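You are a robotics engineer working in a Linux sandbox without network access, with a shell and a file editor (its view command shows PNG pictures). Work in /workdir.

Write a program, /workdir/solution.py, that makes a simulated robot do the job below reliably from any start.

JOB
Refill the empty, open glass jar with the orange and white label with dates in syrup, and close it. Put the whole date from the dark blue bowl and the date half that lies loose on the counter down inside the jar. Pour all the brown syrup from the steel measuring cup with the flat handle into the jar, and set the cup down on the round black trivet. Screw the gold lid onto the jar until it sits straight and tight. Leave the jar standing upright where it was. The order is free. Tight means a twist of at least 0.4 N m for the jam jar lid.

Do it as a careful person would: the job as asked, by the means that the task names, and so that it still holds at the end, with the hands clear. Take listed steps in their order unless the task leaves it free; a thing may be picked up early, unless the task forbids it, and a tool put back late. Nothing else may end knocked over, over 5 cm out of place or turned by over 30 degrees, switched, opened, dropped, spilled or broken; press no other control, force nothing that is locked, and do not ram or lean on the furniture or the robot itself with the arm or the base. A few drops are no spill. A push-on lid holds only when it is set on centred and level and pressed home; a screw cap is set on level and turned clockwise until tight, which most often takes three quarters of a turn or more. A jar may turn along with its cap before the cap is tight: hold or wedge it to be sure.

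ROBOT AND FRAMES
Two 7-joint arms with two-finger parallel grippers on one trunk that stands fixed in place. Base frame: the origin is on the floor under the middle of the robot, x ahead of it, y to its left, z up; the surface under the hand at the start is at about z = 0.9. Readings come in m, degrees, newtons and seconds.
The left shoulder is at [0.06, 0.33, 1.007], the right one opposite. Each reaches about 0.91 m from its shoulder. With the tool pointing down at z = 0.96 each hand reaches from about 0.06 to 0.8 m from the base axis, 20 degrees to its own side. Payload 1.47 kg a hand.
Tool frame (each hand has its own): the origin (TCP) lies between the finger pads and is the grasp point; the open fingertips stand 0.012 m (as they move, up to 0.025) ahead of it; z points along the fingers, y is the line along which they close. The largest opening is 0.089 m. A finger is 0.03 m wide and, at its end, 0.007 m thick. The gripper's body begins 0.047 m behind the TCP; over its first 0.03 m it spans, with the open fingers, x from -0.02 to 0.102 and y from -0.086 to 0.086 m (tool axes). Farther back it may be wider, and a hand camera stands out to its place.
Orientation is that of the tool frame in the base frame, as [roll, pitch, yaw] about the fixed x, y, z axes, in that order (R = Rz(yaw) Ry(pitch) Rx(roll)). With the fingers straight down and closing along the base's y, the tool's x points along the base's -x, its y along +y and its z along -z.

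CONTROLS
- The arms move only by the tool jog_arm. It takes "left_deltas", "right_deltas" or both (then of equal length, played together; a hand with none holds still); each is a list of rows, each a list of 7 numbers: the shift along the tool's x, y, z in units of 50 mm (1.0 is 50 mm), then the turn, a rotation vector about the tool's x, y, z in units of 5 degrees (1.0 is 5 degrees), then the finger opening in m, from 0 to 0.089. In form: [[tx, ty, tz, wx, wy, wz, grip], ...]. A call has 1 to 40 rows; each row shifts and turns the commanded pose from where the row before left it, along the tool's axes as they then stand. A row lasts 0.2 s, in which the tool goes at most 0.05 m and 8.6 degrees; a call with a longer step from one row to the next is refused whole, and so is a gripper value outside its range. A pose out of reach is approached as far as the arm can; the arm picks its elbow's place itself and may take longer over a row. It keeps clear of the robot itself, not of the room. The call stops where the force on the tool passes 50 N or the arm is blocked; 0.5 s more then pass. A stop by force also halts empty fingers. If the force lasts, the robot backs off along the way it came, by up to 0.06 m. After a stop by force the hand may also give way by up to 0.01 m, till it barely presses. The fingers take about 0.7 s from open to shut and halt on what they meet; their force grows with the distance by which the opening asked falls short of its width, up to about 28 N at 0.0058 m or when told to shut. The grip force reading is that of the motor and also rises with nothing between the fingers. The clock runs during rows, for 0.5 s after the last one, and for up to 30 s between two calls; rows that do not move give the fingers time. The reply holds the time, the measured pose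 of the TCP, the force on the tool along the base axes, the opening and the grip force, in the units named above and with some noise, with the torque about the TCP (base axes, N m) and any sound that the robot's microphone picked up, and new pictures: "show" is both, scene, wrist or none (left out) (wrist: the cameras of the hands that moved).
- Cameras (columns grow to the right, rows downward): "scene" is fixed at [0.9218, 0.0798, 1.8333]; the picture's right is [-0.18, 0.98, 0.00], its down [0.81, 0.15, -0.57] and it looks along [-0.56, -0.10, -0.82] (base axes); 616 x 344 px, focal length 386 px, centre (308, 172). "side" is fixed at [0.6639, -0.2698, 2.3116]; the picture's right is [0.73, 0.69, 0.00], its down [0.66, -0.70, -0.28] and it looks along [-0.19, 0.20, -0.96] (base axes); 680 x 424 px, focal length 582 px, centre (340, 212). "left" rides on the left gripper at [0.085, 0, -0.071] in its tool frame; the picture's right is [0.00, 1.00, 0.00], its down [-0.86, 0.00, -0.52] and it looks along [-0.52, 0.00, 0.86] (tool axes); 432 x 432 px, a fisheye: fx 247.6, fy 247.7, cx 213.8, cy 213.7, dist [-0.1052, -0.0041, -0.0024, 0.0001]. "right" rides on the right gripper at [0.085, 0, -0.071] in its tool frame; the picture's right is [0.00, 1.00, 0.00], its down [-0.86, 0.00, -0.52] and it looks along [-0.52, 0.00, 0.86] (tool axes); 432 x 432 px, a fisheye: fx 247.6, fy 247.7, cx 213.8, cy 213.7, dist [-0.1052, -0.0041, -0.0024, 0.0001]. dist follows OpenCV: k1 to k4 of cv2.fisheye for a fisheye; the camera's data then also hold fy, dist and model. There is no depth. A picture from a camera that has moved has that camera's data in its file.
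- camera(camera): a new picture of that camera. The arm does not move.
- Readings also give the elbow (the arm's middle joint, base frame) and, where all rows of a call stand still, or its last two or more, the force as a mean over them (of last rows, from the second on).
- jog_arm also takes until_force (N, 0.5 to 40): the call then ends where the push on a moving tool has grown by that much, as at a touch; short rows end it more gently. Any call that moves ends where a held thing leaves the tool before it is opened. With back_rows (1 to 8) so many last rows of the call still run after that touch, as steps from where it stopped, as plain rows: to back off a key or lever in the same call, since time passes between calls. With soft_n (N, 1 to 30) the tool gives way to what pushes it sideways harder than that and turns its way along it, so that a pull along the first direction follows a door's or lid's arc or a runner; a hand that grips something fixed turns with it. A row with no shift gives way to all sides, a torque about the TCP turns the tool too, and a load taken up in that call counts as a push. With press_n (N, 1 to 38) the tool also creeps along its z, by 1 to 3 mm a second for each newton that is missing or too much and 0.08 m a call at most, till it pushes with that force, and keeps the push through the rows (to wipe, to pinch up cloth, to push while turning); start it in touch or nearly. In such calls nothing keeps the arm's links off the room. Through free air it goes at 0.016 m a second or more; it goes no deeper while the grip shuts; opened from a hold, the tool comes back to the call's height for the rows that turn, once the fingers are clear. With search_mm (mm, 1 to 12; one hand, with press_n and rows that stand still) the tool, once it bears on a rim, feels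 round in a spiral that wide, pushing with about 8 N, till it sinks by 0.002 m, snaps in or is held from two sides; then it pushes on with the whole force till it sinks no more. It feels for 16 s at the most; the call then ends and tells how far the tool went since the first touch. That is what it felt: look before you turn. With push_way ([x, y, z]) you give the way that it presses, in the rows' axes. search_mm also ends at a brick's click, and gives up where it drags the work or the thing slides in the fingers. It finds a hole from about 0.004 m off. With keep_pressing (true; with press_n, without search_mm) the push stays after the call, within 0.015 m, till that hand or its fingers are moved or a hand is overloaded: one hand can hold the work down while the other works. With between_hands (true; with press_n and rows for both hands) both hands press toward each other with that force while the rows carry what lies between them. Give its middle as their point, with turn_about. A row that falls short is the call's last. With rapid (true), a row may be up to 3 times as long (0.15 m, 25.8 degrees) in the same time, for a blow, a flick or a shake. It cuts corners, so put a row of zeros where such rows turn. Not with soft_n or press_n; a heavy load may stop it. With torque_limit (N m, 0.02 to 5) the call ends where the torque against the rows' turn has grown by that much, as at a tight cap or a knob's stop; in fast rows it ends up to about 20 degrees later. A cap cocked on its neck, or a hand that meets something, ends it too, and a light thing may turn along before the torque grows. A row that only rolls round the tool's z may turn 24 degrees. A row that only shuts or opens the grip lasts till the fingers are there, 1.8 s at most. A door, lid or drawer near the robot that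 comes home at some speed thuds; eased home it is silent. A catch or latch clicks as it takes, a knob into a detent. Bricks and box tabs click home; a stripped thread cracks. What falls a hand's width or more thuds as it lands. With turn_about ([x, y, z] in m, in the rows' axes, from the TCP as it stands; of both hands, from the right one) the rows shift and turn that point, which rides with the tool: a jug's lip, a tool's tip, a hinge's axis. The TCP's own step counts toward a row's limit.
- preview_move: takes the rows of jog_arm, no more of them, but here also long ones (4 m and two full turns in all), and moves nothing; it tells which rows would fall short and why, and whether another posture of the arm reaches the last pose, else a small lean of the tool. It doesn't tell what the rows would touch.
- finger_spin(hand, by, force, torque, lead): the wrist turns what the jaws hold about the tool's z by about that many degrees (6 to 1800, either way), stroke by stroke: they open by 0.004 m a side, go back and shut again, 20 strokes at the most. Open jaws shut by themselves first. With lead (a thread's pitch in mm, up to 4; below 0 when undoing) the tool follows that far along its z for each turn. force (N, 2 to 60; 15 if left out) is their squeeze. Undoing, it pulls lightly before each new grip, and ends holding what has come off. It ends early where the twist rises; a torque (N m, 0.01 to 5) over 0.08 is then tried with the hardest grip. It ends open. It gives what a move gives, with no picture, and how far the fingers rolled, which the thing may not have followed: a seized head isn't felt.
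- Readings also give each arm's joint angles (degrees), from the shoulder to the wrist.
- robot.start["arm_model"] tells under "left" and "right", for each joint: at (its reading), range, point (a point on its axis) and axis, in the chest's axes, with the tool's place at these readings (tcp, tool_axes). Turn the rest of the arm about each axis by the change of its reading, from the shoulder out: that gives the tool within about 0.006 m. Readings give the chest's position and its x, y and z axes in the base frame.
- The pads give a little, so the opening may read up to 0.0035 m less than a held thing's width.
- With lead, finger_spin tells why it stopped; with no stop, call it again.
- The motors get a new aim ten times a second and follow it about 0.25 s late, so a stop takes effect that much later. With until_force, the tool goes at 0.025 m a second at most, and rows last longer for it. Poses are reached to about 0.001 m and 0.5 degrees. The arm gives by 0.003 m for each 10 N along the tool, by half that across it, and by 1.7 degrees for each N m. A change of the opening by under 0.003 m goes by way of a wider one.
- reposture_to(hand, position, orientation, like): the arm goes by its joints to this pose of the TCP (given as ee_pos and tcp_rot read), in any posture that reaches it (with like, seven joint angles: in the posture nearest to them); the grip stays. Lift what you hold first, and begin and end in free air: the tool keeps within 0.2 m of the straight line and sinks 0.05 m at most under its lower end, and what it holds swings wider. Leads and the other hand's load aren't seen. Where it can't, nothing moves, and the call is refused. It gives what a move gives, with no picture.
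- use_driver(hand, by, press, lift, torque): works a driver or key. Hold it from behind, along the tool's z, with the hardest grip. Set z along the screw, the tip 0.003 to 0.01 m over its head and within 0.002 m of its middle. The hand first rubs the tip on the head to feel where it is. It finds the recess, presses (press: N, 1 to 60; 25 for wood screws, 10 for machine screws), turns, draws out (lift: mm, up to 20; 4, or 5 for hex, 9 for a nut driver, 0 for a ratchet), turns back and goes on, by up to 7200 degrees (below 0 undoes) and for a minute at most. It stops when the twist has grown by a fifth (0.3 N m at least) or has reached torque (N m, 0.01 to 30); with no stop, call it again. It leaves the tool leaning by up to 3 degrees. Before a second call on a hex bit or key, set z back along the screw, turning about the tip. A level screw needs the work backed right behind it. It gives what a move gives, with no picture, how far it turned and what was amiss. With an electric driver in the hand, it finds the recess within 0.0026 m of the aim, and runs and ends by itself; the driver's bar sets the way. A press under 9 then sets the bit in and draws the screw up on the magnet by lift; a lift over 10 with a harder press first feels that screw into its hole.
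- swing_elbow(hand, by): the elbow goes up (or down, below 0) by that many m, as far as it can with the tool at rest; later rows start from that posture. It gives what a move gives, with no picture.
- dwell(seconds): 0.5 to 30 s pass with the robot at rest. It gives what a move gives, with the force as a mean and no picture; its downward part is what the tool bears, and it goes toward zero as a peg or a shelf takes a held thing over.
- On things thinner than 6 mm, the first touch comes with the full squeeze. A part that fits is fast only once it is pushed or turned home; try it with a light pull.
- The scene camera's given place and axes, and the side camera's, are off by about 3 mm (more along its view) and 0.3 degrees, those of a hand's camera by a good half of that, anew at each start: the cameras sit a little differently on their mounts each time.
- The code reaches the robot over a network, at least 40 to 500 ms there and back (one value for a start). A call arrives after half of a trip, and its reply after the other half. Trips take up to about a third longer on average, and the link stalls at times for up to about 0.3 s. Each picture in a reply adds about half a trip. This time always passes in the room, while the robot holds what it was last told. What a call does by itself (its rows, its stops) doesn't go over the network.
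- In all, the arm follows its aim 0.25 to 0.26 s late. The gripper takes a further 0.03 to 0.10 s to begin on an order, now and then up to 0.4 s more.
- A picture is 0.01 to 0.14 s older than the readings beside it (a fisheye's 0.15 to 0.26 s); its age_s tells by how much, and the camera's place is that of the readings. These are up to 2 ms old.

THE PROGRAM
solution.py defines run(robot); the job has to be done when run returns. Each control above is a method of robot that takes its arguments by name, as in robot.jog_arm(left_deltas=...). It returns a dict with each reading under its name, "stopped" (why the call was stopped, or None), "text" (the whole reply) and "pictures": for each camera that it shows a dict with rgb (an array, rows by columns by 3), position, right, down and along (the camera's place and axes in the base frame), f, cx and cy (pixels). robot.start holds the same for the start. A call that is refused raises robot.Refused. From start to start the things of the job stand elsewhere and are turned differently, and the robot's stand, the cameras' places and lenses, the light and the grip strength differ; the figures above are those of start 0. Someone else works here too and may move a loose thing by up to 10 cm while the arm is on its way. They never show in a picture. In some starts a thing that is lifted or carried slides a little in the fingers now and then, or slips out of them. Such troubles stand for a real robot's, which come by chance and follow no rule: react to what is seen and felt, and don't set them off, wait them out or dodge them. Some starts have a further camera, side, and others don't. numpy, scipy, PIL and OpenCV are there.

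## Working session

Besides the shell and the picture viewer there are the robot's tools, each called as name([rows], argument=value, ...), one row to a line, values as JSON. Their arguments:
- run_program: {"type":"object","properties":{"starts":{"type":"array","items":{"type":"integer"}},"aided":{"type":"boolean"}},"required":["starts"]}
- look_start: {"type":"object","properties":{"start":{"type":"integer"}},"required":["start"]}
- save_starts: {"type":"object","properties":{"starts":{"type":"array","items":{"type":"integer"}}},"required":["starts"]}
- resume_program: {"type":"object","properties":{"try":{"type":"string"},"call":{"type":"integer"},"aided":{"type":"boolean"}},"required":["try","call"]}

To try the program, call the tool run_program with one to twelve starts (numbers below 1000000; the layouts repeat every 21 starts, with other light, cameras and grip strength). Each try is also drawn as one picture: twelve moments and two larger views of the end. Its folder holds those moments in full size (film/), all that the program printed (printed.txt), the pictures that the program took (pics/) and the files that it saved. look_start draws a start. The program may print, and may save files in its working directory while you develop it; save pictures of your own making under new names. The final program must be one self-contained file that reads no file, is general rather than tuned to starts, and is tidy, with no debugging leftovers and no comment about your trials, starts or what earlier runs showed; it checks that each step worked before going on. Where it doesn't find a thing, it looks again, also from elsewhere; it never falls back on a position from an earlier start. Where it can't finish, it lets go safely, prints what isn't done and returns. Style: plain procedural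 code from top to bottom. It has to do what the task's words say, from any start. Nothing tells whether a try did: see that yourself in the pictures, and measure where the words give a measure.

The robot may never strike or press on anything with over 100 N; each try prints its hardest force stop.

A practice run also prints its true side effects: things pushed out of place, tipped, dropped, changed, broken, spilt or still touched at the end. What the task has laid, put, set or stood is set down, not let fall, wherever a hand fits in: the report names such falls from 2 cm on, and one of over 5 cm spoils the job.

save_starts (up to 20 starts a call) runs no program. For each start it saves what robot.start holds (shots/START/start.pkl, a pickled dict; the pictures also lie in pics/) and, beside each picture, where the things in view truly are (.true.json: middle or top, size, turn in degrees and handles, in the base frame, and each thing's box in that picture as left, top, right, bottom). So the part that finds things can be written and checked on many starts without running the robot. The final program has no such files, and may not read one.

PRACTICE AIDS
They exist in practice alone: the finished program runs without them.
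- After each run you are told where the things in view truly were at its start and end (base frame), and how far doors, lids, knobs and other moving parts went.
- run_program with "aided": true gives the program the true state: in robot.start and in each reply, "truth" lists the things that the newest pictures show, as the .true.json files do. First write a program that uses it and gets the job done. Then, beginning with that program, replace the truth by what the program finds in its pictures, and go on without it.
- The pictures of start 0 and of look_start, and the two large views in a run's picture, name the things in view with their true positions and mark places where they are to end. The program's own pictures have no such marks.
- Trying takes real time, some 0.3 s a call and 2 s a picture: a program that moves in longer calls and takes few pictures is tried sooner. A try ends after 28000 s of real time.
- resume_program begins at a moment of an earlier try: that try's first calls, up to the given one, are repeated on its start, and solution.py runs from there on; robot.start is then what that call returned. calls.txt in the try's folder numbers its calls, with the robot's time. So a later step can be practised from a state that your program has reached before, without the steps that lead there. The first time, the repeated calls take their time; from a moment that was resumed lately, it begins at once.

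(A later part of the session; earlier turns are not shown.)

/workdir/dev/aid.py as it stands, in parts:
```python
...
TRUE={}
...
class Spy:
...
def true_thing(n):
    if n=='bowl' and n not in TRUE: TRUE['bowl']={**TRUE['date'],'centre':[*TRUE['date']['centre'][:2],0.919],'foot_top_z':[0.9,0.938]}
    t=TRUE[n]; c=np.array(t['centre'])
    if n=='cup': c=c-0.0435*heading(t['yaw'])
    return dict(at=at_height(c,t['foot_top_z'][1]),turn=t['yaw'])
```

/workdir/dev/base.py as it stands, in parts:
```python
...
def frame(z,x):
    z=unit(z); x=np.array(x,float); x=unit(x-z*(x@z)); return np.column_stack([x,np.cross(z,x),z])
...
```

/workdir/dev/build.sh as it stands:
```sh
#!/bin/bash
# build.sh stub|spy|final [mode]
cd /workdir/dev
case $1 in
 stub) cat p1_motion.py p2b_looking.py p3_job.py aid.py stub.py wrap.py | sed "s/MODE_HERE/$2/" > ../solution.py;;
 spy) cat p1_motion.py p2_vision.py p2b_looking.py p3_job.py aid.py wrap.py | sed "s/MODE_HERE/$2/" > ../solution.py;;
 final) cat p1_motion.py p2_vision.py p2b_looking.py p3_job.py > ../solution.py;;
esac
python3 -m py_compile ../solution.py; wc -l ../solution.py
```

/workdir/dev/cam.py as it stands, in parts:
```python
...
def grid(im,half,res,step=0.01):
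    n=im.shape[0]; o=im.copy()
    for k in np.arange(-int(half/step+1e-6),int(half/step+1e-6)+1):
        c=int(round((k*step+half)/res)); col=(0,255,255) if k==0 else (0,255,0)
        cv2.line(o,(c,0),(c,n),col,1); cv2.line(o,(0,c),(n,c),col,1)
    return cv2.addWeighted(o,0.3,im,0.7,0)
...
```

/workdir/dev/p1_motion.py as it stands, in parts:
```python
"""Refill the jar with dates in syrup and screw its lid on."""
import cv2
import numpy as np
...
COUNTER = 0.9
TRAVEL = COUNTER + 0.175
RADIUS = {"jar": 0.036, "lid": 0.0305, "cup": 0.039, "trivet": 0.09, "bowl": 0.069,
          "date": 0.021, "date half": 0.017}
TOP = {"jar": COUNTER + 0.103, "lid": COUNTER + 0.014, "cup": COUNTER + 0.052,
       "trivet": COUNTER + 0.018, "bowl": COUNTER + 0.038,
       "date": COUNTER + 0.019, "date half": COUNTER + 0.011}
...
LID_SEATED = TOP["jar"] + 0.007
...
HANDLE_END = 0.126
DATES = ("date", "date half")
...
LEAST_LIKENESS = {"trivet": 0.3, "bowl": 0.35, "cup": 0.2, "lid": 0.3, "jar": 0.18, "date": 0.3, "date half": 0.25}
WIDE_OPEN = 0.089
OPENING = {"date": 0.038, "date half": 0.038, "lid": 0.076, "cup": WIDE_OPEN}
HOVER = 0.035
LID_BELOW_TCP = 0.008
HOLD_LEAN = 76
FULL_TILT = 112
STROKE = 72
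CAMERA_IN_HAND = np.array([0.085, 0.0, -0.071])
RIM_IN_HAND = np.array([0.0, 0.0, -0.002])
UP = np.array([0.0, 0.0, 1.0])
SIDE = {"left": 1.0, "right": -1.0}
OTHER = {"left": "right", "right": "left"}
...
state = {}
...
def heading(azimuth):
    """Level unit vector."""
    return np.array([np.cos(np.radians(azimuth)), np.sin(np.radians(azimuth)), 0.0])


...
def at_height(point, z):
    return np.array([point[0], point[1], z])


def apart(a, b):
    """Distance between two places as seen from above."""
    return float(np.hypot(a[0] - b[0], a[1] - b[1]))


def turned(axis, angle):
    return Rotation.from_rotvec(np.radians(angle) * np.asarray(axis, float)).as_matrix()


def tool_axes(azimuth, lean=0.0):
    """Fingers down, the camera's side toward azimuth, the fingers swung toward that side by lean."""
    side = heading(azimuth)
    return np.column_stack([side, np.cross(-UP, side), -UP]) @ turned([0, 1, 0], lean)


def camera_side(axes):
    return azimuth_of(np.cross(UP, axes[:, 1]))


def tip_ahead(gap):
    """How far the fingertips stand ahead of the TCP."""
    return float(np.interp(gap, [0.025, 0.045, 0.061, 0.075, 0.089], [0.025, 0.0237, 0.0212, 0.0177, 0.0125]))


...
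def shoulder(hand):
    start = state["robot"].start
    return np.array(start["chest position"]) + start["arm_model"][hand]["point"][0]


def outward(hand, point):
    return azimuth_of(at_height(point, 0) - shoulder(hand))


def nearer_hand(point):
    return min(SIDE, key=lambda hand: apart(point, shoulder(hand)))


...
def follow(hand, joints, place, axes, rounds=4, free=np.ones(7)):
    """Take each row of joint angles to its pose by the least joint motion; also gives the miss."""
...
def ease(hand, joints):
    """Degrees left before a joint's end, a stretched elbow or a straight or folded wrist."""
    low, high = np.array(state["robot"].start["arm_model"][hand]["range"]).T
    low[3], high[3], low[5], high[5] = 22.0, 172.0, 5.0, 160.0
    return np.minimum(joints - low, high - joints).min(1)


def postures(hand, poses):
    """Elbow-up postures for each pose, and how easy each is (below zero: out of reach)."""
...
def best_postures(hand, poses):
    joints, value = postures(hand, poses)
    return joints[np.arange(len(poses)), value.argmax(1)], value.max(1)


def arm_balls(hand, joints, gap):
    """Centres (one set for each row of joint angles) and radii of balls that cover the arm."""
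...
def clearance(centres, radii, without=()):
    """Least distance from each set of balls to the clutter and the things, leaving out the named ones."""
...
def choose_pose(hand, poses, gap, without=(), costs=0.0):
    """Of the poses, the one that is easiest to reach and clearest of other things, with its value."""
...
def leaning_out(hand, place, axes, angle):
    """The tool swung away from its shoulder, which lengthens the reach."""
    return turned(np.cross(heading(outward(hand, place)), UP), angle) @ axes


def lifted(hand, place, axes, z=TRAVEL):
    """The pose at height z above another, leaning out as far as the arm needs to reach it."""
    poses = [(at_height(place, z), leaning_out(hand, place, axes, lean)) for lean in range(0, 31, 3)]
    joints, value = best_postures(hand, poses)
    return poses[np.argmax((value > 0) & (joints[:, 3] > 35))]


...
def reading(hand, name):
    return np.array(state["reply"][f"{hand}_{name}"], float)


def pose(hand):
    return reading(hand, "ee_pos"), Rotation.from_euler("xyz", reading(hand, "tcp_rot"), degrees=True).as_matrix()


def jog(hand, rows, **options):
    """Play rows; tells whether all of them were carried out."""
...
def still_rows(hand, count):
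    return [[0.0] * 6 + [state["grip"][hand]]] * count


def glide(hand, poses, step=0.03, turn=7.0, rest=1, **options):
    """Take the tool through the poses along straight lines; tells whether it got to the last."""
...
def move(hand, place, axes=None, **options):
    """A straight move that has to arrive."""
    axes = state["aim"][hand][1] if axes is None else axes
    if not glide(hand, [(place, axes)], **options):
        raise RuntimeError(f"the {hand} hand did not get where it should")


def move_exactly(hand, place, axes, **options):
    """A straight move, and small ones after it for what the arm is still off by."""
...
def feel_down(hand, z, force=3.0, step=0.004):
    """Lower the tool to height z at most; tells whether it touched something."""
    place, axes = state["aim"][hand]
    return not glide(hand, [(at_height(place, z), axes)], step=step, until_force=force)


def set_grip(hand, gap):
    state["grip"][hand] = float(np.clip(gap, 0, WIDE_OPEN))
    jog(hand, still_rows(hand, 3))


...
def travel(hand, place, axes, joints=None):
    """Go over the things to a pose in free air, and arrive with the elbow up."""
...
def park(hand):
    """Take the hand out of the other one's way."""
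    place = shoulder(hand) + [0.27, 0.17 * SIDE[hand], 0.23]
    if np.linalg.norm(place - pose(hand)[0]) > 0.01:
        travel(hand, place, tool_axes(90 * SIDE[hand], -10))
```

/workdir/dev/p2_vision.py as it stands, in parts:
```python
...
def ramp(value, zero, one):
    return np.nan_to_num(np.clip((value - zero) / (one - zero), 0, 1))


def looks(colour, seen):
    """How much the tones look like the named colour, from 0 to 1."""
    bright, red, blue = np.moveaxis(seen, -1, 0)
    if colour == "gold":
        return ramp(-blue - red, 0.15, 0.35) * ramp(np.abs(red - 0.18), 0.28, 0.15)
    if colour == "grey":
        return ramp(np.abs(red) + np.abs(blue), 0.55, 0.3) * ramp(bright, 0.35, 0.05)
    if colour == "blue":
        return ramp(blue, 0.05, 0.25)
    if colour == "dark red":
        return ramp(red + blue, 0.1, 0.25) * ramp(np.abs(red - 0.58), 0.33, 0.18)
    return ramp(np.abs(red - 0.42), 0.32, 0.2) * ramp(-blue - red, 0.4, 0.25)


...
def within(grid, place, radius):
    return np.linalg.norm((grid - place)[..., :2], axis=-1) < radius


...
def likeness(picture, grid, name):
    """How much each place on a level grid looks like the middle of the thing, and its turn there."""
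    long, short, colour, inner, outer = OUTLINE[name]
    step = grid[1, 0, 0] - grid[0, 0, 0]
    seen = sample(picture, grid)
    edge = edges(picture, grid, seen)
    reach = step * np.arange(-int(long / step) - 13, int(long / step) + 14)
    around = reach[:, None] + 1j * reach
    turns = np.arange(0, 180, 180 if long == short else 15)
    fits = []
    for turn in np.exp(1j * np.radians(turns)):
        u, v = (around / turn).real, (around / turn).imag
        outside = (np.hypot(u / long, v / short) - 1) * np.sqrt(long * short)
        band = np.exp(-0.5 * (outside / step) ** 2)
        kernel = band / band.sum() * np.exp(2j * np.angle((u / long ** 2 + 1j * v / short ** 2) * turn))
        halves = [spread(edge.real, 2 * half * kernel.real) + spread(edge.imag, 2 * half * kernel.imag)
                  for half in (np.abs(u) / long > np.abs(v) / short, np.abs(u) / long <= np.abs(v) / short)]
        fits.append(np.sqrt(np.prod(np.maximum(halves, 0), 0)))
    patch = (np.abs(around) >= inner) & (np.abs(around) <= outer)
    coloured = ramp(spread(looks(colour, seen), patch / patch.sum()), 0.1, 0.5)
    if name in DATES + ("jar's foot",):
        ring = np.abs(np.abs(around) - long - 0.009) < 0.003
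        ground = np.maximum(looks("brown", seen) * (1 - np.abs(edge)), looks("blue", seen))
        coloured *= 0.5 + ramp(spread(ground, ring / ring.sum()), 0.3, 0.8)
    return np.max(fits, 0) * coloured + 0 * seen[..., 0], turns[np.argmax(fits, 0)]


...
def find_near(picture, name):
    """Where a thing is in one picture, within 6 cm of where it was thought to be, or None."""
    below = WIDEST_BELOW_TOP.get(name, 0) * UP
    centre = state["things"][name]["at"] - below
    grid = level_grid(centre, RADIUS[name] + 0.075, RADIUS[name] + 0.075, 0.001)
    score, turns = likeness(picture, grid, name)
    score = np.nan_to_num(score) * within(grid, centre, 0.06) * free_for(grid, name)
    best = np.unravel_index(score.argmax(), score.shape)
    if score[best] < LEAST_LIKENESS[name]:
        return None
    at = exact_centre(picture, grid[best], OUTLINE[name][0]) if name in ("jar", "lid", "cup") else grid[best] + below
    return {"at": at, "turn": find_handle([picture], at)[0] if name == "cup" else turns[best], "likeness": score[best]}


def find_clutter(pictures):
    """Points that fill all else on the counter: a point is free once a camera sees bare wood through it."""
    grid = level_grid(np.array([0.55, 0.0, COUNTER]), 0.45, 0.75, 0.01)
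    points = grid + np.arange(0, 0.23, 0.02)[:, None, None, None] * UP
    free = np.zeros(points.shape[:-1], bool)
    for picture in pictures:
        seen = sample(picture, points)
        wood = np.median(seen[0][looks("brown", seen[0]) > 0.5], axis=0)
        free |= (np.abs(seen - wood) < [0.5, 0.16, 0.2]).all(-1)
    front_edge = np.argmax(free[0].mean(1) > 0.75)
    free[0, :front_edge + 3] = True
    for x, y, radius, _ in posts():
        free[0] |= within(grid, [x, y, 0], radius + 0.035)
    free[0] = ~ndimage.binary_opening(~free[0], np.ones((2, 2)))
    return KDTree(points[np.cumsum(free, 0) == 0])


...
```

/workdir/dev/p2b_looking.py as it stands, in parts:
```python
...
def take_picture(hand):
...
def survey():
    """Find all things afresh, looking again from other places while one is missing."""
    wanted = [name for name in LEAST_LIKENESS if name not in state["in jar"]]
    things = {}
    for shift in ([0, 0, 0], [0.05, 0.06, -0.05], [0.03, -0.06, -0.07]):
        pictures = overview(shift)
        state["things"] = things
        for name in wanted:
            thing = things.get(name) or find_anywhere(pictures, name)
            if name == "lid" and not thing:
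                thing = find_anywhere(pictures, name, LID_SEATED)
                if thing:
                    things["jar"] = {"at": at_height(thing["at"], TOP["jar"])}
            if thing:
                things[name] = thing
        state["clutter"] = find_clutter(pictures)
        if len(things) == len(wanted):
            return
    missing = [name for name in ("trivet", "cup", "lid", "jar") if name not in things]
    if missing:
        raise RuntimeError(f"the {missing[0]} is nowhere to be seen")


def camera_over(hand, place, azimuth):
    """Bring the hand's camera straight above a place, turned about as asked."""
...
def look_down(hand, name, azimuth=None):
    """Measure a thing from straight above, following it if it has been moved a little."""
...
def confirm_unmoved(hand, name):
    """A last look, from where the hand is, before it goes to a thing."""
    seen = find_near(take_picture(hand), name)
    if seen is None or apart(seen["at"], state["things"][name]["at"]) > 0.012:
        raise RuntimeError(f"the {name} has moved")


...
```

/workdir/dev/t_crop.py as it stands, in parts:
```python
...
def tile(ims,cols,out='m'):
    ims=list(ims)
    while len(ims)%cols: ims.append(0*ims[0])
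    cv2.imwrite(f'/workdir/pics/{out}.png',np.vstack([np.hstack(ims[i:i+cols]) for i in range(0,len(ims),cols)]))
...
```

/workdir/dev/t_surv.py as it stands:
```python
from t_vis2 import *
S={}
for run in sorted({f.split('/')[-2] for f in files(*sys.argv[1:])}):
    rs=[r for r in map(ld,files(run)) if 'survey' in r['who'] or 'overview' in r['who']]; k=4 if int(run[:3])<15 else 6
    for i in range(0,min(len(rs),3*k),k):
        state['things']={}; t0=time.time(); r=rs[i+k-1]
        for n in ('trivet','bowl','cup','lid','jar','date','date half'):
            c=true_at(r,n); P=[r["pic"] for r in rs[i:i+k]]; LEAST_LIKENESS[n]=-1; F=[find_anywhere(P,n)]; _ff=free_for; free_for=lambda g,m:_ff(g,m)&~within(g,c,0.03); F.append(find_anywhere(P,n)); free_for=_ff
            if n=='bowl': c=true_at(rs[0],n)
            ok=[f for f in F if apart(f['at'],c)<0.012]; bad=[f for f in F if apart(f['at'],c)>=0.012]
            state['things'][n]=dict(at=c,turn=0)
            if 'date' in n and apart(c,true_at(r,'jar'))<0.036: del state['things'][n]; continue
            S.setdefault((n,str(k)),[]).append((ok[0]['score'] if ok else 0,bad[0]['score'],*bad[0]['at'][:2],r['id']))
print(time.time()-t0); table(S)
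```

View /workdir/pics/m.png

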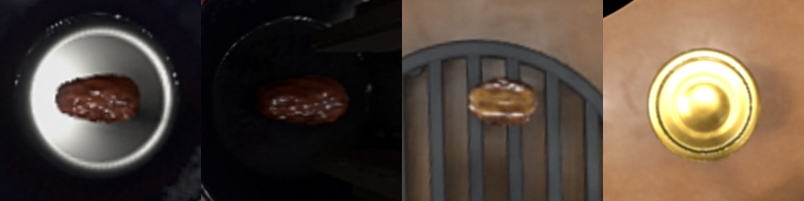

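```bash
cd /workdir/dev; python3 - <<'E'
s=open('p2_vision.py').read()
s=s.replace("ramp(np.abs(red - 0.18), 0.28, 0.15)","ramp(np.abs(red - 0.16), 0.3, 0.17)")
s=s.replace('''        ground = np.maximum(looks("brown", seen) * (1 - np.abs(edge)), looks("blue", seen))
''','''        ground = looks("brown", seen) * (1 - np.abs(edge))
        if "bowl" in state["things"]:
            ground[within(grid, state["things"]["bowl"]["at"], RADIUS["bowl"])] = 1
''')
s=s.replace("if score[best] < LEAST_LIKENESS[name]:","if score[best] < 0.2:")
open('p2_vision.py','w').write(s)
E
sed -i "s/\['score'\]/['likeness']/g" t_surv.py; (python3 t_surv.py '015*' '014*' > /tmp/surv.txt 2>&1 &)
cat > p3_job.py <<'E'


# ---------------------------------------------------------------- taking hold and letting go

def holds(hand, narrowest=0.005, widest=0.084):
    return narrowest < reading(hand, "finger_gap") < widest and reading(hand, "gripper_force") > 1.5


def on_fingertips(point, axes, gap):
    """The tool's place when the fingertips are centred over a point and their lowest corner is level with it."""
    low_corner = 0.015 * abs(axes[2, 0]) + (gap / 2 + 0.005) * abs(axes[2, 1])
    return point + low_corner * UP - tip_ahead(gap) * axes[:, 2]


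def plan_grasp(hand, name):
    """The best pose for gripping the lid or a date from above, and its value."""
    at, turn = state["things"][name]["at"], state["things"][name]["turn"]
    poses, costs = [], []
    if name == "lid":
        for skew in range(-165, 181, 15):
            poses.append((at + LID_BELOW_TCP * UP, tool_axes(outward(hand, at) + skew)))
            costs.append(0.02 * abs(skew))
    else:
        for flip, skew, lean in product((0, 180), (0, -20, 20), (0, 3, 6, 9, 12, 16, 20, 25)):
            axes = leaning_out(hand, at, tool_axes(turn + flip + skew), lean)
            poses.append((on_fingertips(at - (TOP[name] - COUNTER) * UP, axes, OPENING[name]), axes))
            costs.append(6 * lean + abs(skew))
    return choose_pose(hand, poses, OPENING[name], (name, "bowl") + ("jar",) * lid_on_jar(), np.array(costs))


def drag_clear(name):
    """Pull a small thing away from its nearest tall neighbour with the shut fingertips."""
    hand = nearer_hand(state["things"][name]["at"])
    park(OTHER[hand])
    at = look_down(hand, name)["at"]
    goals = np.array([at + 0.06 * heading(azimuth) for azimuth in range(0, 360, 15)])
    goals = goals[goals[:, 0] > state["front edge"] + 0.03]
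    columns = np.stack([goals, (at + goals) / 2, goals + 0.08 * UP], 1)
    goal = goals[clearance(columns, np.array([0.02, 0.02, 0.06]), (name,)).argmax()]
    poses, costs = [], []
    for azimuth, roll, lean in product(range(0, 360, 30), range(0, 360, 90), (10, 20, 30, 40)):
        axes = tool_axes(azimuth, lean) @ turned(UP, roll)
        poses.append((at - tip_ahead(0) * axes[:, 2], axes))
        costs.append(lean + 60 * abs(axes[2, 0]))
    (place, axes), value = choose_pose(hand, poses, 0.0, (name,), np.array(costs))
    if not np.isfinite(value):
        raise RuntimeError(f"no hand can get at the {name}")
    travel(hand, *lifted(hand, place, axes))
    state["grip"][hand] = 0.0
    move_exactly(hand, place + HOVER * UP, axes)
    if feel_down(hand, place[2] - 0.005, force=2.0, step=0.002):
        glide(hand, [(pose(hand)[0] + goal - at, axes)], step=0.004, press_n=3, push_way=(-axes[2]).tolist())
    rise(hand)
    set_grip(hand, WIDE_OPEN)
    state["things"][name]["at"] = (at + goal) / 2
    look_down(hand, name)


def hand_for(name):
    """The hand that best reaches both a small thing and the jar, making room round the thing if need be."""
    jar = state["things"]["jar"]["at"]
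    for _ in range(3):
        values = {hand: plan_grasp(hand, name)[1] - 400 * max(0, apart(jar, shoulder(hand)) - 0.58) for hand in SIDE}
        hand = max(values, key=values.get)
        if np.isfinite(values[hand]):
            return hand
        drag_clear(name)
    raise RuntimeError(f"no hand can get at the {name}")


def reach_around(hand, name, place, axes):
    """Bring the open fingers down on both sides of a thing."""
    state["grip"][hand] = OPENING[name]
    move_exactly(hand, place + HOVER * UP, axes)
    confirm_unmoved(hand, name)
    touched = feel_down(hand, place[2] + 0.004, force=2.5, step=0.003)
    if not touched:
        feel_down(hand, place[2] - (0.003 if name in DATES else 0), force=2.0, step=0.001)
    if pose(hand)[0][2] > place[2] + (0.008 if name == "date" else 0.004):
        raise RuntimeError(f"the fingers met something beside the {name}")
    state["way back"][hand] = [pose(hand)]


def go_to_small_thing(name):
    """Put the fingers of the better hand round the lid or a date; gives that hand."""
    hand = hand_for(name)
    park(OTHER[hand])
    (_, axes), _ = plan_grasp(hand, name)
    look_down(hand, name, camera_side(axes))
    (place, axes), value = plan_grasp(hand, name)
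    if not np.isfinite(value):
        raise RuntimeError(f"the {hand} hand cannot get at the {name}")
    travel(hand, *lifted(hand, place, axes))
    reach_around(hand, name, place, axes)
    return hand


def put_back(hand, way):
    """Take a held thing back along the way it came and lower it until it stands."""
    place, axes = pose(hand)
    nearest = int(np.argmin([np.linalg.norm(stop - place) + 0.1 * np.linalg.norm(tool - axes) for stop, tool in way]))
    if nearest > 0:
        glide(hand, way[nearest:0:-1], step=0.02, turn=5)
    elif apart(place, way[0][0]) > 0.01:
        travel(hand, *lifted(hand, *way[0]))
    glide(hand, [way[0]], step=0.003, until_force=3.0)


def let_go(hand):
    """Put down whatever the hand carries, open the fingers and take the hand away."""
    state["aim"][hand] = pose(hand)
    way = state["way back"].pop(hand, None)
    if way and holds(hand):
        put_back(hand, way)
    set_grip(hand, reading(hand, "finger_gap") + 0.016)
    rise(hand)
    set_grip(hand, WIDE_OPEN)
    park(hand)


# ---------------------------------------------------------------- the dates

def pinch_gently(hand):
    """Shut step by step until the fingers squeeze lightly: a full grip crushes a date."""
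    for _ in range(12):
        set_grip(hand, min(0.031, reading(hand, "finger_gap") - 0.0034))
        if reading(hand, "finger_gap") < 0.008:
            return False
        if reading(hand, "finger_gap") > state["grip"][hand] + 0.0023 and reading(hand, "gripper_force") > 4:
            return True
    return holds(hand)


def release_in_mouth(hand, name):
    """Lower the held date into the jar's mouth, as far as the fingers allow, and let it slide in."""
    mouth = look_down(hand, "jar")["at"]
    if not holds(hand):
        raise RuntimeError(f"the {name} slipped out")
    state["contents"] = jar_contents(state["picture"])
    axes = state["aim"][hand][1]
    place = on_fingertips(mouth + 0.002 * UP, axes, 0.03)
    move(hand, place + 0.02 * UP - 0.055 * heading(camera_side(axes)), rest=2)
    confirm_unmoved(hand, "jar")
    move_exactly(hand, place + 0.012 * UP, axes, step=0.015)
    if feel_down(hand, place[2], force=2.0, step=0.002):
        move(hand, pose(hand)[0] + 0.0015 * UP)
    del state["way back"][hand], state["things"][name]
    set_grip(hand, reading(hand, "finger_gap") + 0.006)
    rise(hand)
    set_grip(hand, WIDE_OPEN)


def put_in_jar(name):
    hand = nearer_hand(state["things"]["jar"]["at"])
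    if name in state["things"]:
        hand = go_to_small_thing(name)
        if not pinch_gently(hand):
            raise RuntimeError(f"the fingers missed the {name}")
        rise(hand)
        if not holds(hand):
            raise RuntimeError(f"the {name} slipped out")
        release_in_mouth(hand, name)
    park(OTHER[hand])
    look_down(hand, "jar")
    contents = jar_contents(state["picture"])
    if contents < state["contents"] + 0.1:
        raise RuntimeError(f"the {name} does not show in the jar")
    state["contents"] = contents
    state["in jar"].append(name)


# ---------------------------------------------------------------- the syrup

def tool_for_cup(rim, azimuth, lean):
    """The tool pose that puts the middle of the held cup's rim at a place, its lip toward azimuth."""
    axes = tool_axes(azimuth, lean)
    return rim - axes @ RIM_IN_HAND, axes


def pour_pose(azimuth, lean, tilt):
    """The lip stays over the near half of the jar's mouth and sinks as the cup tilts clear of the neck."""
    height = np.interp(tilt, [0, 40, 60, 80], [0.075, 0.038, 0.025, 0.018])
    lip = state["things"]["jar"]["at"] - 0.006 * heading(azimuth) + height * UP
    return tool_for_cup(lip - RADIUS["cup"] * tool_axes(azimuth, -tilt)[:, 0], azimuth, lean - tilt)


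def level_path(start, goal, turn):
    """Smoothly from one pose to another, turning about the upright only, so that a cup stays level."""
    return [(start[0] + share * (goal[0] - start[0]), turned(UP, (share - 1) * turn) @ goal[1])
            for share in (1 - np.cos(np.linspace(0, np.pi, 13)[1:])) / 2]


def pour_path(start, lean, turn):
    azimuth = camera_side(start[1]) + turn
    return (level_path(start, pour_pose(azimuth, lean, 0), turn)
            + [pour_pose(azimuth, lean, tilt) for tilt in np.linspace(0, FULL_TILT + 8, 10)])


def trivet_path(start, lean, turn):
    azimuth = camera_side(start[1]) + turn
    rim = state["things"]["trivet"]["at"] + (TOP["cup"] - COUNTER) * UP - 0.008 * heading(azimuth)
    above = tool_for_cup(at_height(rim, TRAVEL + 0.005), azimuth, lean)
    return level_path(start, above, turn) + [tool_for_cup(rim, azimuth, lean)]


def rate_paths(hand, joints, paths):
    """How easily and how clear of things the arm follows each path with the cup from its posture."""
    least, room = np.full(len(paths), 30.0), np.full(len(paths), 0.02)
    for poses in zip(*paths):
        places, axes = (np.array(part) for part in zip(*poses))
        joints, miss = follow(hand, joints, places, axes, 5)
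        centres, radii = arm_balls(hand, joints, WIDE_OPEN)
        least = np.minimum(least, np.where(miss < 0.002, ease(hand, joints), -100))
        room = np.minimum(room, clearance(centres, radii, ("cup", "trivet")))
        room = np.minimum(room, (centres[:, :, 2] - radii).min(1) - COUNTER)
    return np.where((least > 2) & (room > 0.005), least + 1000 * room, -np.inf)


def plan_cup_grip(hand, onward_path):
    """The best way to grip the cup and take it on: its value, lean, skew to the handle, turn and posture."""
    cup = state["things"]["cup"]
    choices, paths, costs = [], [], []
    for lean, skew in product((5, 20, 35), (-50, -25, 0, 25, 50)):
        reach = 0.64 + 0.26 * np.sin(np.radians(lean))
        short_of_trivet = max(0, apart(state["things"]["trivet"]["at"], shoulder(hand)) - reach)
        place, axes = tool_for_cup(cup["at"], cup["turn"] + 180 + skew, lean)
        above = (at_height(place, TRAVEL + 0.005), axes)
        found, value = postures(hand, [above])
        for turn in range(-220, 221, 20):
            path = [above, (place, axes), above] + onward_path(above, lean, turn)
            for posture in np.unique(found[value > 2].round(1), axis=0):
                choices.append((lean, skew, turn, posture))
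                paths.append(path)
                costs.append(0.05 * (lean + abs(skew)) + 0.02 * abs(turn) + 400 * short_of_trivet)
    if not paths:
        return (-np.inf,)
    value = rate_paths(hand, [choice[3] for choice in choices], paths) - costs
    return value.max(), *choices[value.argmax()]


def hand_for_cup(onward_path):
    hand = nearer_hand(state["things"]["cup"]["at"])
    hand = hand if np.isfinite(plan_cup_grip(hand, onward_path)[0]) else OTHER[hand]
    park(OTHER[hand])
    return hand


def carry(hand, poses, **options):
    state["way back"][hand] += poses
    if not glide(hand, poses, rest=2, **options) or not holds(hand, 0.06):
        raise RuntimeError("the cup was stopped or lost on its way")


def take_cup(hand, onward_path):
    """Grip the cup across its rim, its handle away from the camera, and lift it; gives the planned turn."""
    cup = look_down(hand, "cup", state["things"]["cup"]["turn"] + 180)
    value, *plan = plan_cup_grip(hand, onward_path)
    if not np.isfinite(value):
        raise RuntimeError("no arm finds a way for the cup")
    lean, skew, turn, posture = plan
    place, axes = tool_for_cup(cup["at"], cup["turn"] + 180 + skew, lean)
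    above = (at_height(place, TRAVEL + 0.005), axes)
    travel(hand, *above, posture)
    reach_around(hand, "cup", place, axes)
    set_grip(hand, 2 * RADIUS["cup"] + 0.003)
    set_grip(hand, 0)
    if not holds(hand, 0.07):
        raise RuntimeError("the fingers missed the cup")
    state["cup grip"] = (lean, skew)
    carry(hand, level_path((place, axes), above, 0))
    return turn


def pour_syrup():
    hand = hand_for_cup(pour_path)
    look_down(hand, "jar")
    turn = take_cup(hand, pour_path)
    lean, start = state["cup grip"][0], state["aim"][hand]
    azimuth = camera_side(start[1]) + turn
    place, axes = pour_pose(azimuth, lean, 0)
    carry(hand, level_path(start, (place - 0.035 * heading(azimuth), axes), turn), step=0.02, turn=5)
    confirm_unmoved(hand, "jar")
    level_stops = len(state["way back"][hand])
    for steepest in (FULL_TILT, FULL_TILT + 8):
        tilts = np.r_[0:30:2.5, 30:steepest + 1]
        carry(hand, [pour_pose(azimuth, lean, tilt) for tilt in tilts], step=0.008)
        state["reply"] = state["robot"].dwell(seconds=6)
        carry(hand, [pour_pose(azimuth, lean, tilt) for tilt in np.linspace(steepest, 0, 24)])
        del state["way back"][hand][level_stops:]
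        if syrup_share(take_picture(hand), place + axes @ RIM_IN_HAND) < 0.02:
            return
    raise RuntimeError("syrup is left in the cup")


def plan_set_down(hand):
    """The best path to the trivet for the cup in the hand, and where its handle then points."""
    start, (lean, skew) = state["aim"][hand], state["cup grip"]
    turns = np.arange(-270, 271, 15)
    paths = [trivet_path(start, lean, turn) for turn in turns]
    handles = camera_side(start[1]) + turns + 180 - skew
    trivet, jar = state["things"]["trivet"]["at"], state["things"]["jar"]["at"]
    ends = np.array([trivet + HANDLE_END * heading(handle) + 0.045 * UP for handle in handles])
    value = (rate_paths(hand, np.tile(reading(hand, "joint angles"), (len(paths), 1)), paths) - 0.01 * np.abs(turns)
             + 120 * np.minimum(0.25, np.linalg.norm((ends - jar)[:, :2], axis=1))
             + 1000 * np.minimum(0.02, clearance(ends[:, None], np.array([0.01]), ("cup", "trivet"))))
    if not np.isfinite(value.max()):
        raise RuntimeError(f"the {hand} arm finds no way to the trivet")
    return paths[value.argmax()], handles[value.argmax()]


def set_cup_on_trivet():
    if not state["way back"]:
        take_cup(hand_for_cup(trivet_path), trivet_path)
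    hand = next(iter(state["way back"]))
    (*path, (place, axes)), handle = plan_set_down(hand)
    carry(hand, path)
    confirm_unmoved(hand, "trivet")
    carry(hand, [(place + 0.018 * UP, axes)], step=0.015)
    if not feel_down(hand, place[2] - 0.012, force=2.0, step=0.002):
        raise RuntimeError("the cup did not meet the trivet")
    del state["way back"][hand]
    set_grip(hand, WIDE_OPEN)
    rise(hand)
    state["things"]["cup"] = {"at": place + axes @ RIM_IN_HAND, "turn": handle}
    hand = nearer_hand(place)
    park(OTHER[hand])
    if apart(look_down(hand, "cup", handle + 180)["at"], state["things"]["trivet"]["at"]) > 0.045:
        raise RuntimeError("the cup does not stand well on the trivet")


# ---------------------------------------------------------------- the lid

def lid_on_jar():
    return bool(state["things"]["lid"]["at"][2] > TOP["jar"])


def feel_lid_top(hand):
    """The height of the lid on the jar, found by a light touch in its middle."""
    park(OTHER[hand])
    at = look_down(hand, "lid")["at"]
    state["things"]["jar"]["at"] = at_height(at, TOP["jar"])
    axes = state["aim"][hand][1]
    place = on_fingertips(at_height(at, LID_SEATED), axes, 0.01)
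    set_grip(hand, 0.01)
    move(hand, place + 0.016 * UP)
    if not feel_down(hand, place[2] - 0.008, force=2.0, step=0.0015):
        raise RuntimeError("the lid is not on the jar")
    at[2] = LID_SEATED + pose(hand)[0][2] - place[2]
    rise(hand)
    set_grip(hand, WIDE_OPEN)
    return at[2]


def set_lid_on():
    if lid_on_jar() and feel_lid_top(nearer_hand(state["things"]["jar"]["at"])) < LID_SEATED + 0.002:
        return
    hand = go_to_small_thing("lid")
    set_grip(hand, 0)
    rise(hand)
    if not holds(hand, 0.055, 0.066):
        raise RuntimeError("the lid is not in the fingers")
    seat = at_height(look_down(hand, "jar")["at"], LID_SEATED + LID_BELOW_TCP)
    axes = tool_axes(camera_side(state["aim"][hand][1]))
    move(hand, seat + 0.03 * UP - 0.06 * axes[:, 0], axes, rest=2)
    confirm_unmoved(hand, "jar")
    move_exactly(hand, seat + 0.018 * UP, axes, step=0.015)
    if not feel_down(hand, seat[2] - 0.007, force=2.0, step=0.002) or not holds(hand, 0.055):
        raise RuntimeError("the lid did not meet the jar")
    if pose(hand)[0][2] > seat[2] + 0.002:
        jog(hand, still_rows(hand, 2), press_n=3, search_mm=5)
    del state["way back"][hand]
    set_grip(hand, OPENING["lid"])
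    rise(hand)
    state["things"]["lid"]["at"] = at_height(seat, LID_SEATED)
    if feel_lid_top(hand) > LID_SEATED + 0.002:
        raise RuntimeError("the lid does not sit level on the jar's neck")


def hold_pose(azimuth):
    axes = tool_axes(azimuth, HOLD_LEAN)
    return at_height(state["things"]["lid"]["at"], COUNTER + 0.045) - 0.005 * axes[:, 2], axes


def plan_closing():
    """Which hand holds the jar and from which side, so that the other can turn the lid from above."""
    jar = state["things"]["jar"]["at"]
    azimuths = np.arange(-180, 180, 10)
    plans = []
    for holder, turner in OTHER.items():
        holding = [hold_pose(azimuth) for azimuth in azimuths]
        joints, hold_ease = best_postures(holder, [(at_height(place, TRAVEL), axes) for place, axes in holding])
        joints, miss = follow(holder, joints, *(np.array(part) for part in zip(*holding)), 8)
        hold_ease = np.where(miss < 0.002, np.minimum(hold_ease, ease(holder, joints)), -100)
        centres, radii = arm_balls(holder, joints, WIDE_OPEN)
        room = clearance(centres, radii, ("jar", "lid"))
        room = np.minimum(room, (centres[:, -6:, 2] - radii[-6:]).min(1) - COUNTER)

        turning, turn_ease = best_postures(turner, [(jar + 0.04 * UP, tool_axes(azimuth)) for azimuth in azimuths])
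        others, other_radii = arm_balls(turner, turning, WIDE_OPEN)
        between = np.linalg.norm(centres[:, :, None] - others[:, None, -8:], axis=3) - radii[:, None] - other_radii[-8:]
        room = np.minimum(room, between.min((1, 2)))
        roll_left = state["robot"].start["arm_model"][turner]["range"][6][1] - np.abs(turning[:, 6]) - STROKE / 2
        least = np.minimum(np.minimum(hold_ease, turn_ease), roll_left + 10)
        value = np.where((least > 3) & (room > 0.004), np.minimum(least, 25) + 800 * np.minimum(room, 0.035), -np.inf)
        plans += [(value[i], holder, azimuth, turning[i]) for i, azimuth in enumerate(azimuths)]
    value, holder, azimuth, posture = max(plans, key=lambda plan: plan[0])
    if not np.isfinite(value):
        raise RuntimeError("no hand can get at the jar's side")
    return holder, azimuth, posture


def hold_jar(hand, azimuth):
    place, axes = hold_pose(azimuth)
    behind = place - 0.015 * heading(azimuth)
    travel(hand, at_height(behind, TRAVEL), axes)
    move_exactly(hand, at_height(behind, TOP["jar"] + 0.04), axes)
    confirm_unmoved(hand, "lid")
    if feel_down(hand, place[2], force=3.0, step=0.005):
        raise RuntimeError("the hand met something beside the jar")
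    move_exactly(hand, place, axes, step=0.005)
    set_grip(hand, 2 * RADIUS["jar"] + 0.003)
    set_grip(hand, 0)
    if not holds(hand, 0.066, 0.076):
        raise RuntimeError("the fingers missed the jar")


def regrip_lid(hand, place, azimuth):
    set_grip(hand, 0.072)
    state["aim"][hand] = pose(hand)
    move_exactly(hand, place, tool_axes(azimuth), turn=8)
    set_grip(hand, 0)
    if not holds(hand, 0.055, 0.066):
        raise RuntimeError("the fingers missed the lid")


def twist(hand, angle, limit):
    """One stroke, clockwise above zero, that presses lightly; gives how far it got before the twist rose."""
    before = camera_side(pose(hand)[1])
    rows = [[0, 0, 0, 0, 0, angle / 18 / 5, 0]] * 18
    if jog(hand, still_rows(hand, 2) + rows, press_n=5, torque_limit=limit):
        return angle
    return (before - camera_side(pose(hand)[1]) + 180) % 360 - 180


def tighten(hand):
    """Turn on in small steps until the lid is well tight; gives the highest twist that it bore."""
    highest = 0.0
    for _ in range(14):
        jog(hand, [[0, 0, 0, 0, 0, 0.3, 0]] * 3)
        highest = max(highest, reading(hand, "torque")[2])
        if highest > 1.5 * TIGHT:
            break
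    return highest


def screw_lid_tight():
    set_lid_on()
    holder, azimuth, posture = plan_closing()
    hand = OTHER[holder]
    park(holder)
    centre = look_down(hand, "lid")["at"]
    park(hand)
    if apart(look_down(holder, "lid", azimuth)["at"], centre) > 0.005:
        raise RuntimeError("the jar has moved")
    hold_jar(holder, azimuth)

    place = at_height(centre, LID_SEATED + 0.006)
    high = lifted(hand, place, tool_axes(azimuth), TRAVEL + 0.05)
    travel(hand, *high, follow(hand, [posture], *high, 8)[0][0])
    move(hand, place + HOVER * UP, tool_axes(azimuth))
    turned_by = 0
    for _ in range(14):
        regrip_lid(hand, place, azimuth + STROKE / 2)
        turned_by += twist(hand, STROKE, 0.25)
        if state["reply"]["stopped"]:
            break
    regrip_lid(hand, place, azimuth + STROKE / 2)
    highest = tighten(hand)
    set_grip(hand, OPENING["lid"])
    state["aim"][hand] = pose(hand)
    rise(hand, TRAVEL + 0.05)
    let_go(hand)
    let_go(holder)
    print(f"The lid was turned by {turned_by:.0f} degrees and bore a twist of {highest:.2f} N m.")
    if highest < 1.2 * TIGHT:
        raise RuntimeError("the lid is not tight yet")
    if feel_lid_top(hand) > LID_SEATED - 0.001:
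        raise RuntimeError("the lid has not gone down its thread")
    park(hand)


# ---------------------------------------------------------------- the job

def free_hands():
    for hand in sorted(SIDE, key=lambda side: -pose(side)[0][2]):
        try:
            let_go(hand)
        except (RuntimeError, state["robot"].Refused) as trouble:
            print(f"While letting go: {trouble}.")


def attempt(step, arguments):
    """Try a step a few times, letting go and looking afresh after each failure."""
    for count in range(5):
        try:
            if count or not state["things"]:
                survey()
            step(*arguments)
            return True
        except (RuntimeError, state["robot"].Refused) as trouble:
            print(f"At {state['reply']['time_s']:.0f} s: {trouble}.")
            free_hands()
    return False


def run(robot):
    state.update({"robot": robot, "reply": robot.start, "things": {}, "clutter": KDTree(np.empty((0, 3))),
                  "grip": dict.fromkeys(SIDE, WIDE_OPEN), "mount": dict.fromkeys(SIDE, CAMERA_IN_HAND),
                  "way back": {}, "in jar": [], "contents": 0.15})
    state["aim"] = {hand: pose(hand) for hand in SIDE}
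    steps = [("checking the right camera", calibrate, ["right"]),
             ("checking the left camera", calibrate, ["left"]),
             ("putting the date half in the jar", put_in_jar, ["date half"]),
             ("putting the whole date in the jar", put_in_jar, ["date"]),
             ("pouring the syrup", pour_syrup, []),
             ("setting the cup on the trivet", set_cup_on_trivet, []),
             ("screwing the lid on", screw_lid_tight, [])]
    for number, (_, step, arguments) in enumerate(steps):
        if not attempt(step, arguments):
            print("Not done: " + ", ".join(words for words, _, _ in steps[number:]) + ".")
            return
    print("The jar is filled and closed.")
E
sed -i 's/^import cv2$/from itertools import product\n\nimport cv2/; s/^STROKE = 72$/STROKE = 72\nTIGHT = 0.4/' p1_motion.py
cat > wrap.py <<'E'
_run=run
MODE='MODE_HERE'
def _log(*a): print('   >',*a,file=state['robot'].log,flush=True)
_fn,_fa,_jc,_ss,_fl=find_near,find_anywhere,jar_contents,syrup_share,feel_lid_top
def _say(kind,name,t):
    if t is None: return _log(kind,name,None)
    e=((t['at']-true_thing(name)['at'])*1000).round(1) if name in TRUE else ''
    _log(kind,name,t['at'].round(4),round(float(t['turn'])),round(float(t.get('likeness',0)),2),e)
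def find_near(picture,name):
    open('c%03d.%s'%(state['robot'].n,name.replace(' ','_')),'w').close(); t=_fn(picture,name); _say('near',name,t); return t
def find_anywhere(pictures,name,*a): t=_fa(pictures,name,*a); _say('any',name,t); return t
def jar_contents(p): v=_jc(p); _log('contents',round(v,2)); return v
def syrup_share(*p): v=_ss(*p); _log('syrup',round(v,3)); return v
def feel_lid_top(h): v=_fl(h); _log('lidtop',round(v,4)); return v
def run(robot):
    global rise
    rng=np.random.default_rng(int(robot.start['right_ee_pos'][0]*1e4)+int(robot.start['pictures']['left']['f']*100))
    if 'drop' in MODE:
        _rise=rise; done=set()
        def rise(hand,z=TRAVEL):
            import inspect
            _rise(hand,z); fr=inspect.stack(0)[1]
            key=(fr.function,fr.frame.f_locals.get('name'))
            if fr.function in('put_in_jar','set_lid_on') and holds(hand) and key not in done:
                done.add(key); jar=state['things']['jar']['at']; camera_over(hand,jar,outward(hand,jar)+rng.uniform(-120,120)); p,R=state['aim'][hand]
                g=at_height(jar,p[2])-rng.uniform(0.06,0.09)*heading(camera_side(R))*(1.2 if key[1] is None else 1); g[0]=max(g[0],state['front edge']+0.06)
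                move(hand,g,R); grip=state['grip'][hand]; set_grip(hand,reading(hand,'finger_gap')+0.006); set_grip(hand,grip); print('dropped',key)
    _run(Spy(robot))
E
python3 - <<'E'
s=open('p2_vision.py').read()
s=s.replace('''    front_edge = np.argmax(free[0].mean(1) > 0.75)
    free[0, :front_edge + 3] = True
''','''    first_row = np.argmax(free[0].mean(1) > 0.75)
    free[0, :first_row + 3] = True
''').replace("return KDTree(points[np.cumsum(free, 0) == 0])","return grid[first_row, 0, 0], KDTree(points[np.cumsum(free, 0) == 0])")
s=s.replace('''"""Points that fill all else on the counter: a point is free once a camera sees bare wood through it."""''','''"""The counter's front edge, and points that fill all else on it: no camera sees bare wood through them."""''')
open('p2_vision.py','w').write(s)
s=open('p2b_looking.py').read()
s=s.replace('state["clutter"] = find','state["front edge"], state["clutter"] = find')
open('p2b_looking.py','w').write(s)
E
./build.sh spy; sleep 240; cat /tmp/surv.txt
```

```text
1271 ../solution.py
Traceback (most recent call last):
  File "/workdir/dev/t_surv.py", line 13, in <module>
    S.setdefault((n,str(k)),[]).append((ok[0]['likeness'] if ok else 0,bad[0]['likeness'],*bad[0]['at'][:2],r['id']))
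                                                                       ~~~^^^
IndexError: list index out of range
```

```bash
cd /workdir/dev; sed -n 8p t_surv.py
```

```text
            c=true_at(r,n); P=[r["pic"] for r in rs[i:i+k]]; LEAST_LIKENESS[n]=-1; F=[find_anywhere(P,n)]; _ff=free_for; free_for=lambda g,m:_ff(g,m)&~within(g,c,0.03); F.append(find_anywhere(P,n)); free_for=_ff
```

run_program(starts=[1,4,9,10], aided=true)

```text
start 1: the program ran to its end; ended at 404 s after 216 calls; force stops 0; side effects: none; picture: runs/019_start1/film.png
truly, at the start (base frame, m): date middle [0.743, -0.108, 0.916], turned -90.0 degrees; orange marmalade jar middle [0.328, -0.02, 0.951], turned -32.0 degrees; date half middle [0.489, -0.144, 0.906], turned 143.0 degrees; measuring cup middle [0.418, -0.363, 0.926], turned -158.0 degrees; trivet middle [0.43, 0.148, 0.909], turned 3.0 degrees; jam jar lid middle [0.39, -0.15, 0.907], turned -90.0 degrees
truly, at the end (base frame, m): date middle [0.327, -0.009, 0.914], turned 88.0 degrees; orange marmalade jar middle [0.328, -0.018, 0.951], turned -32.0 degrees; date half middle [0.349, -0.014, 0.916], turned 103.0 degrees; measuring cup middle [0.406, 0.183, 0.944], turned 124.0 degrees; trivet middle [0.43, 0.148, 0.909], turned 3.0 degrees; spatula middle [0.4, 0.509, 0.904], turned -90.0 degrees; apple middle [0.625, 0.535, 0.933], turned 10.0 degrees; apple middle [0.65, 0.44, 0.933], turned -40.0 degrees
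truly, parts that move: pressure key slides from 0 (shut) to 2 (open) mm: -0 at the start, -0 to -0 on the way, -0 at the end; steam key slides from 0 (shut) to 2 (open) mm: -0 at the start, -0 to -0 on the way, -0 at the end; stop key slides from 0 (shut) to 2 (open) mm: -0 at the start, -0 to -0 on the way, -0 at the end; simmer key slides from 0 (shut) to 2 (open) mm: -0 at the start, -0 to -0 on the way, -0 at the end; minutes dial turns from 0 (shut) to 270 (open) degrees: 0 at the start, 0 to 0 on the way, 0 at the end; warm key slides from 0 (shut) to 2 (open) mm: -0 at the start, -0 to -0 on the way, -0 at the end; start key slides from 0 (shut) to 2 (open) mm: -0 at the start, -0 to -0 on the way, -0 at the end; pantry cupboard door turns from 0 (shut) to 108 (open) degrees: 0 at the start, 0 to 0 on the way, 0 at the end
The lid was turned by 251 degrees and bore a twist of 0.67 N m.
The jar is filled and closed.

start 4: the program ran to its end; ended at 474 s after 216 calls; force stops 0; side effects: none; picture: runs/019_start4/film.png
truly, at the start (base frame, m): date middle [0.693, -0.058, 0.916], turned -90.0 degrees; orange marmalade jar middle [0.298, 0.024, 0.951], turned 56.0 degrees; date half middle [0.473, -0.127, 0.906], turned 88.0 degrees; measuring cup middle [0.316, -0.413, 0.926], turned -160.0 degrees; trivet middle [0.398, 0.285, 0.909], turned 28.0 degrees; jam jar lid middle [0.34, -0.1, 0.907], turned -90.0 degrees; pressure key middle [0.709, -0.337, 1.053], slid to -0.0 (shut 0.0, open 0.002)
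truly, at the end (base frame, m): date middle [0.296, 0.038, 0.916], turned -38.0 degrees; orange marmalade jar middle [0.297, 0.025, 0.951], turned 55.0 degrees; date half middle [0.281, 0.019, 0.91], turned -91.0 degrees; measuring cup middle [0.353, 0.273, 0.944], turned -171.0 degrees; trivet middle [0.398, 0.285, 0.909], turned 28.0 degrees; spatula middle [0.35, 0.559, 0.904], turned -90.0 degrees; apple middle [0.575, 0.585, 0.933], turned 10.0 degrees; apple middle [0.6, 0.49, 0.933], turned -40.0 degrees
truly, parts that move: pressure key slides from 0 (shut) to 2 (open) mm: -0 at the start, -0 to -0 on the way, -0 at the end; steam key slides from 0 (shut) to 2 (open) mm: -0 at the start, -0 to -0 on the way, -0 at the end; minutes dial turns from 0 (shut) to 270 (open) degrees: 0 at the start, 0 to 0 on the way, 0 at the end; stop key slides from 0 (shut) to 2 (open) mm: -0 at the start, -0 to -0 on the way, -0 at the end; simmer key slides from 0 (shut) to 2 (open) mm: -0 at the start, -0 to -0 on the way, -0 at the end; warm key slides from 0 (shut) to 2 (open) mm: -0 at the start, -0 to -0 on the way, -0 at the end; dial turns from 0 (shut) to 355 (open) degrees: 0 at the start, 0 to 0 on the way, 0 at the end
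The lid was turned by 251 degrees and bore a twist of 0.67 N m.
The jar is filled and closed.

start 9: the program ran to its end; ended at 400 s after 211 calls; force stops 0; side effects: none; picture: runs/019_start9/film.png
truly, at the start (base frame, m): date middle [0.743, -0.058, 0.916], turned -90.0 degrees; orange marmalade jar middle [0.405, -0.198, 0.951], turned -162.0 degrees; date half middle [0.5, 0.102, 0.906], turned 121.0 degrees; measuring cup middle [0.519, -0.339, 0.926], turned 9.0 degrees; trivet middle [0.513, 0.263, 0.909], turned 19.0 degrees; jam jar lid middle [0.39, -0.1, 0.907], turned -90.0 degrees
truly, at the end (base frame, m): date middle [0.407, -0.218, 0.915], turned -174.0 degrees; orange marmalade jar middle [0.405, -0.198, 0.951], turned -163.0 degrees; date half middle [0.4, -0.197, 0.91], turned 23.0 degrees; measuring cup middle [0.465, 0.276, 0.944], turned 153.0 degrees; trivet middle [0.513, 0.263, 0.909], turned 19.0 degrees; spatula middle [0.4, 0.559, 0.904], turned -90.0 degrees; jam jar lid middle [0.405, -0.198, 1.0], turned -111.0 degrees; apple middle [0.625, 0.585, 0.933], turned 10.0 degrees; apple middle [0.65, 0.49, 0.933], turned -40.0 degrees
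truly, parts that move: pressure key slides from 0 (shut) to 2 (open) mm: -0 at the start, -0 to -0 on the way, -0 at the end; minutes dial turns from 0 (shut) to 270 (open) degrees: 0 at the start, 0 to 0 on the way, 0 at the end; steam key slides from 0 (shut) to 2 (open) mm: -0 at the start, -0 to -0 on the way, -0 at the end; stop key slides from 0 (shut) to 2 (open) mm: -0 at the start, -0 to -0 on the way, -0 at the end; simmer key slides from 0 (shut) to 2 (open) mm: -0 at the start, -0 to -0 on the way, -0 at the end; warm key slides from 0 (shut) to 2 (open) mm: -0 at the start, -0 to -0 on the way, -0 at the end; top left drawer unit drawer slides from 0 (shut) to 475 (open) mm: 0 at the start, 0 to 0 on the way, 0 at the end; start key slides from 0 (shut) to 2 (open) mm: -0 at the start, -0 to -0 on the way, -0 at the end
The lid was turned by 251 degrees and bore a twist of 0.64 N m.
The jar is filled and closed.

start 10: the program ran to its end; ended at 461 s after 220 calls; force stops 0; side effects: none; picture: runs/019_start10/film.png
truly, at the start (base frame, m): date middle [0.693, -0.008, 0.916], turned -90.0 degrees; orange marmalade jar middle [0.469, -0.033, 0.951], turned -125.0 degrees; date half middle [0.49, 0.078, 0.906], turned -149.0 degrees; measuring cup middle [0.399, -0.356, 0.926], turned 24.0 degrees; trivet middle [0.339, 0.211, 0.909], turned 110.0 degrees; jam jar lid middle [0.34, -0.05, 0.907], turned -90.0 degrees; pressure key middle [0.709, -0.287, 1.053], slid to -0.0 (shut 0.0, open 0.002); steam key middle [0.709, -0.287, 1.032], slid to -0.0 (shut 0.0, open 0.002)
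truly, at the end (base frame, m): date middle [0.466, -0.055, 0.914], turned 168.0 degrees; orange marmalade jar middle [0.467, -0.037, 0.951], turned -125.0 degrees; date half middle [0.473, -0.028, 0.91], turned 114.0 degrees; measuring cup middle [0.315, 0.247, 0.944], turned 122.0 degrees; trivet middle [0.339, 0.211, 0.909], turned 110.0 degrees; spatula middle [0.35, 0.609, 0.904], turned -90.0 degrees; apple middle [0.6, 0.54, 0.933], turned -40.0 degrees; apple middle [0.575, 0.635, 0.933], turned 10.0 degrees; dial middle [0.6, -0.67, 0.948], turned to 0.0 degrees (shut 0.0, open 355.0)
truly, parts that move: pressure key slides from 0 (shut) to 2 (open) mm: -0 at the start, -0 to -0 on the way, -0 at the end; steam key slides from 0 (shut) to 2 (open) mm: -0 at the start, -0 to -0 on the way, -0 at the end; dial turns from 0 (shut) to 355 (open) degrees: 0 at the start, 0 to 0 on the way, 0 at the end; minutes dial turns from 0 (shut) to 270 (open) degrees: 0 at the start, 0 to 0 on the way, 0 at the end; stop key slides from 0 (shut) to 2 (open) mm: -0 at the start, -0 to -0 on the way, -0 at the end; simmer key slides from 0 (shut) to 2 (open) mm: -0 at the start, -0 to -0 on the way, -0 at the end; warm key slides from 0 (shut) to 2 (open) mm: -0 at the start, -0 to -0 on the way, -0 at the end; start key slides from 0 (shut) to 2 (open) mm: -0 at the start, -0 to -0 on the way, -0 at the end
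The lid was turned by 251 degrees and bore a twist of 0.64 N m.
The jar is filled and closed.
```

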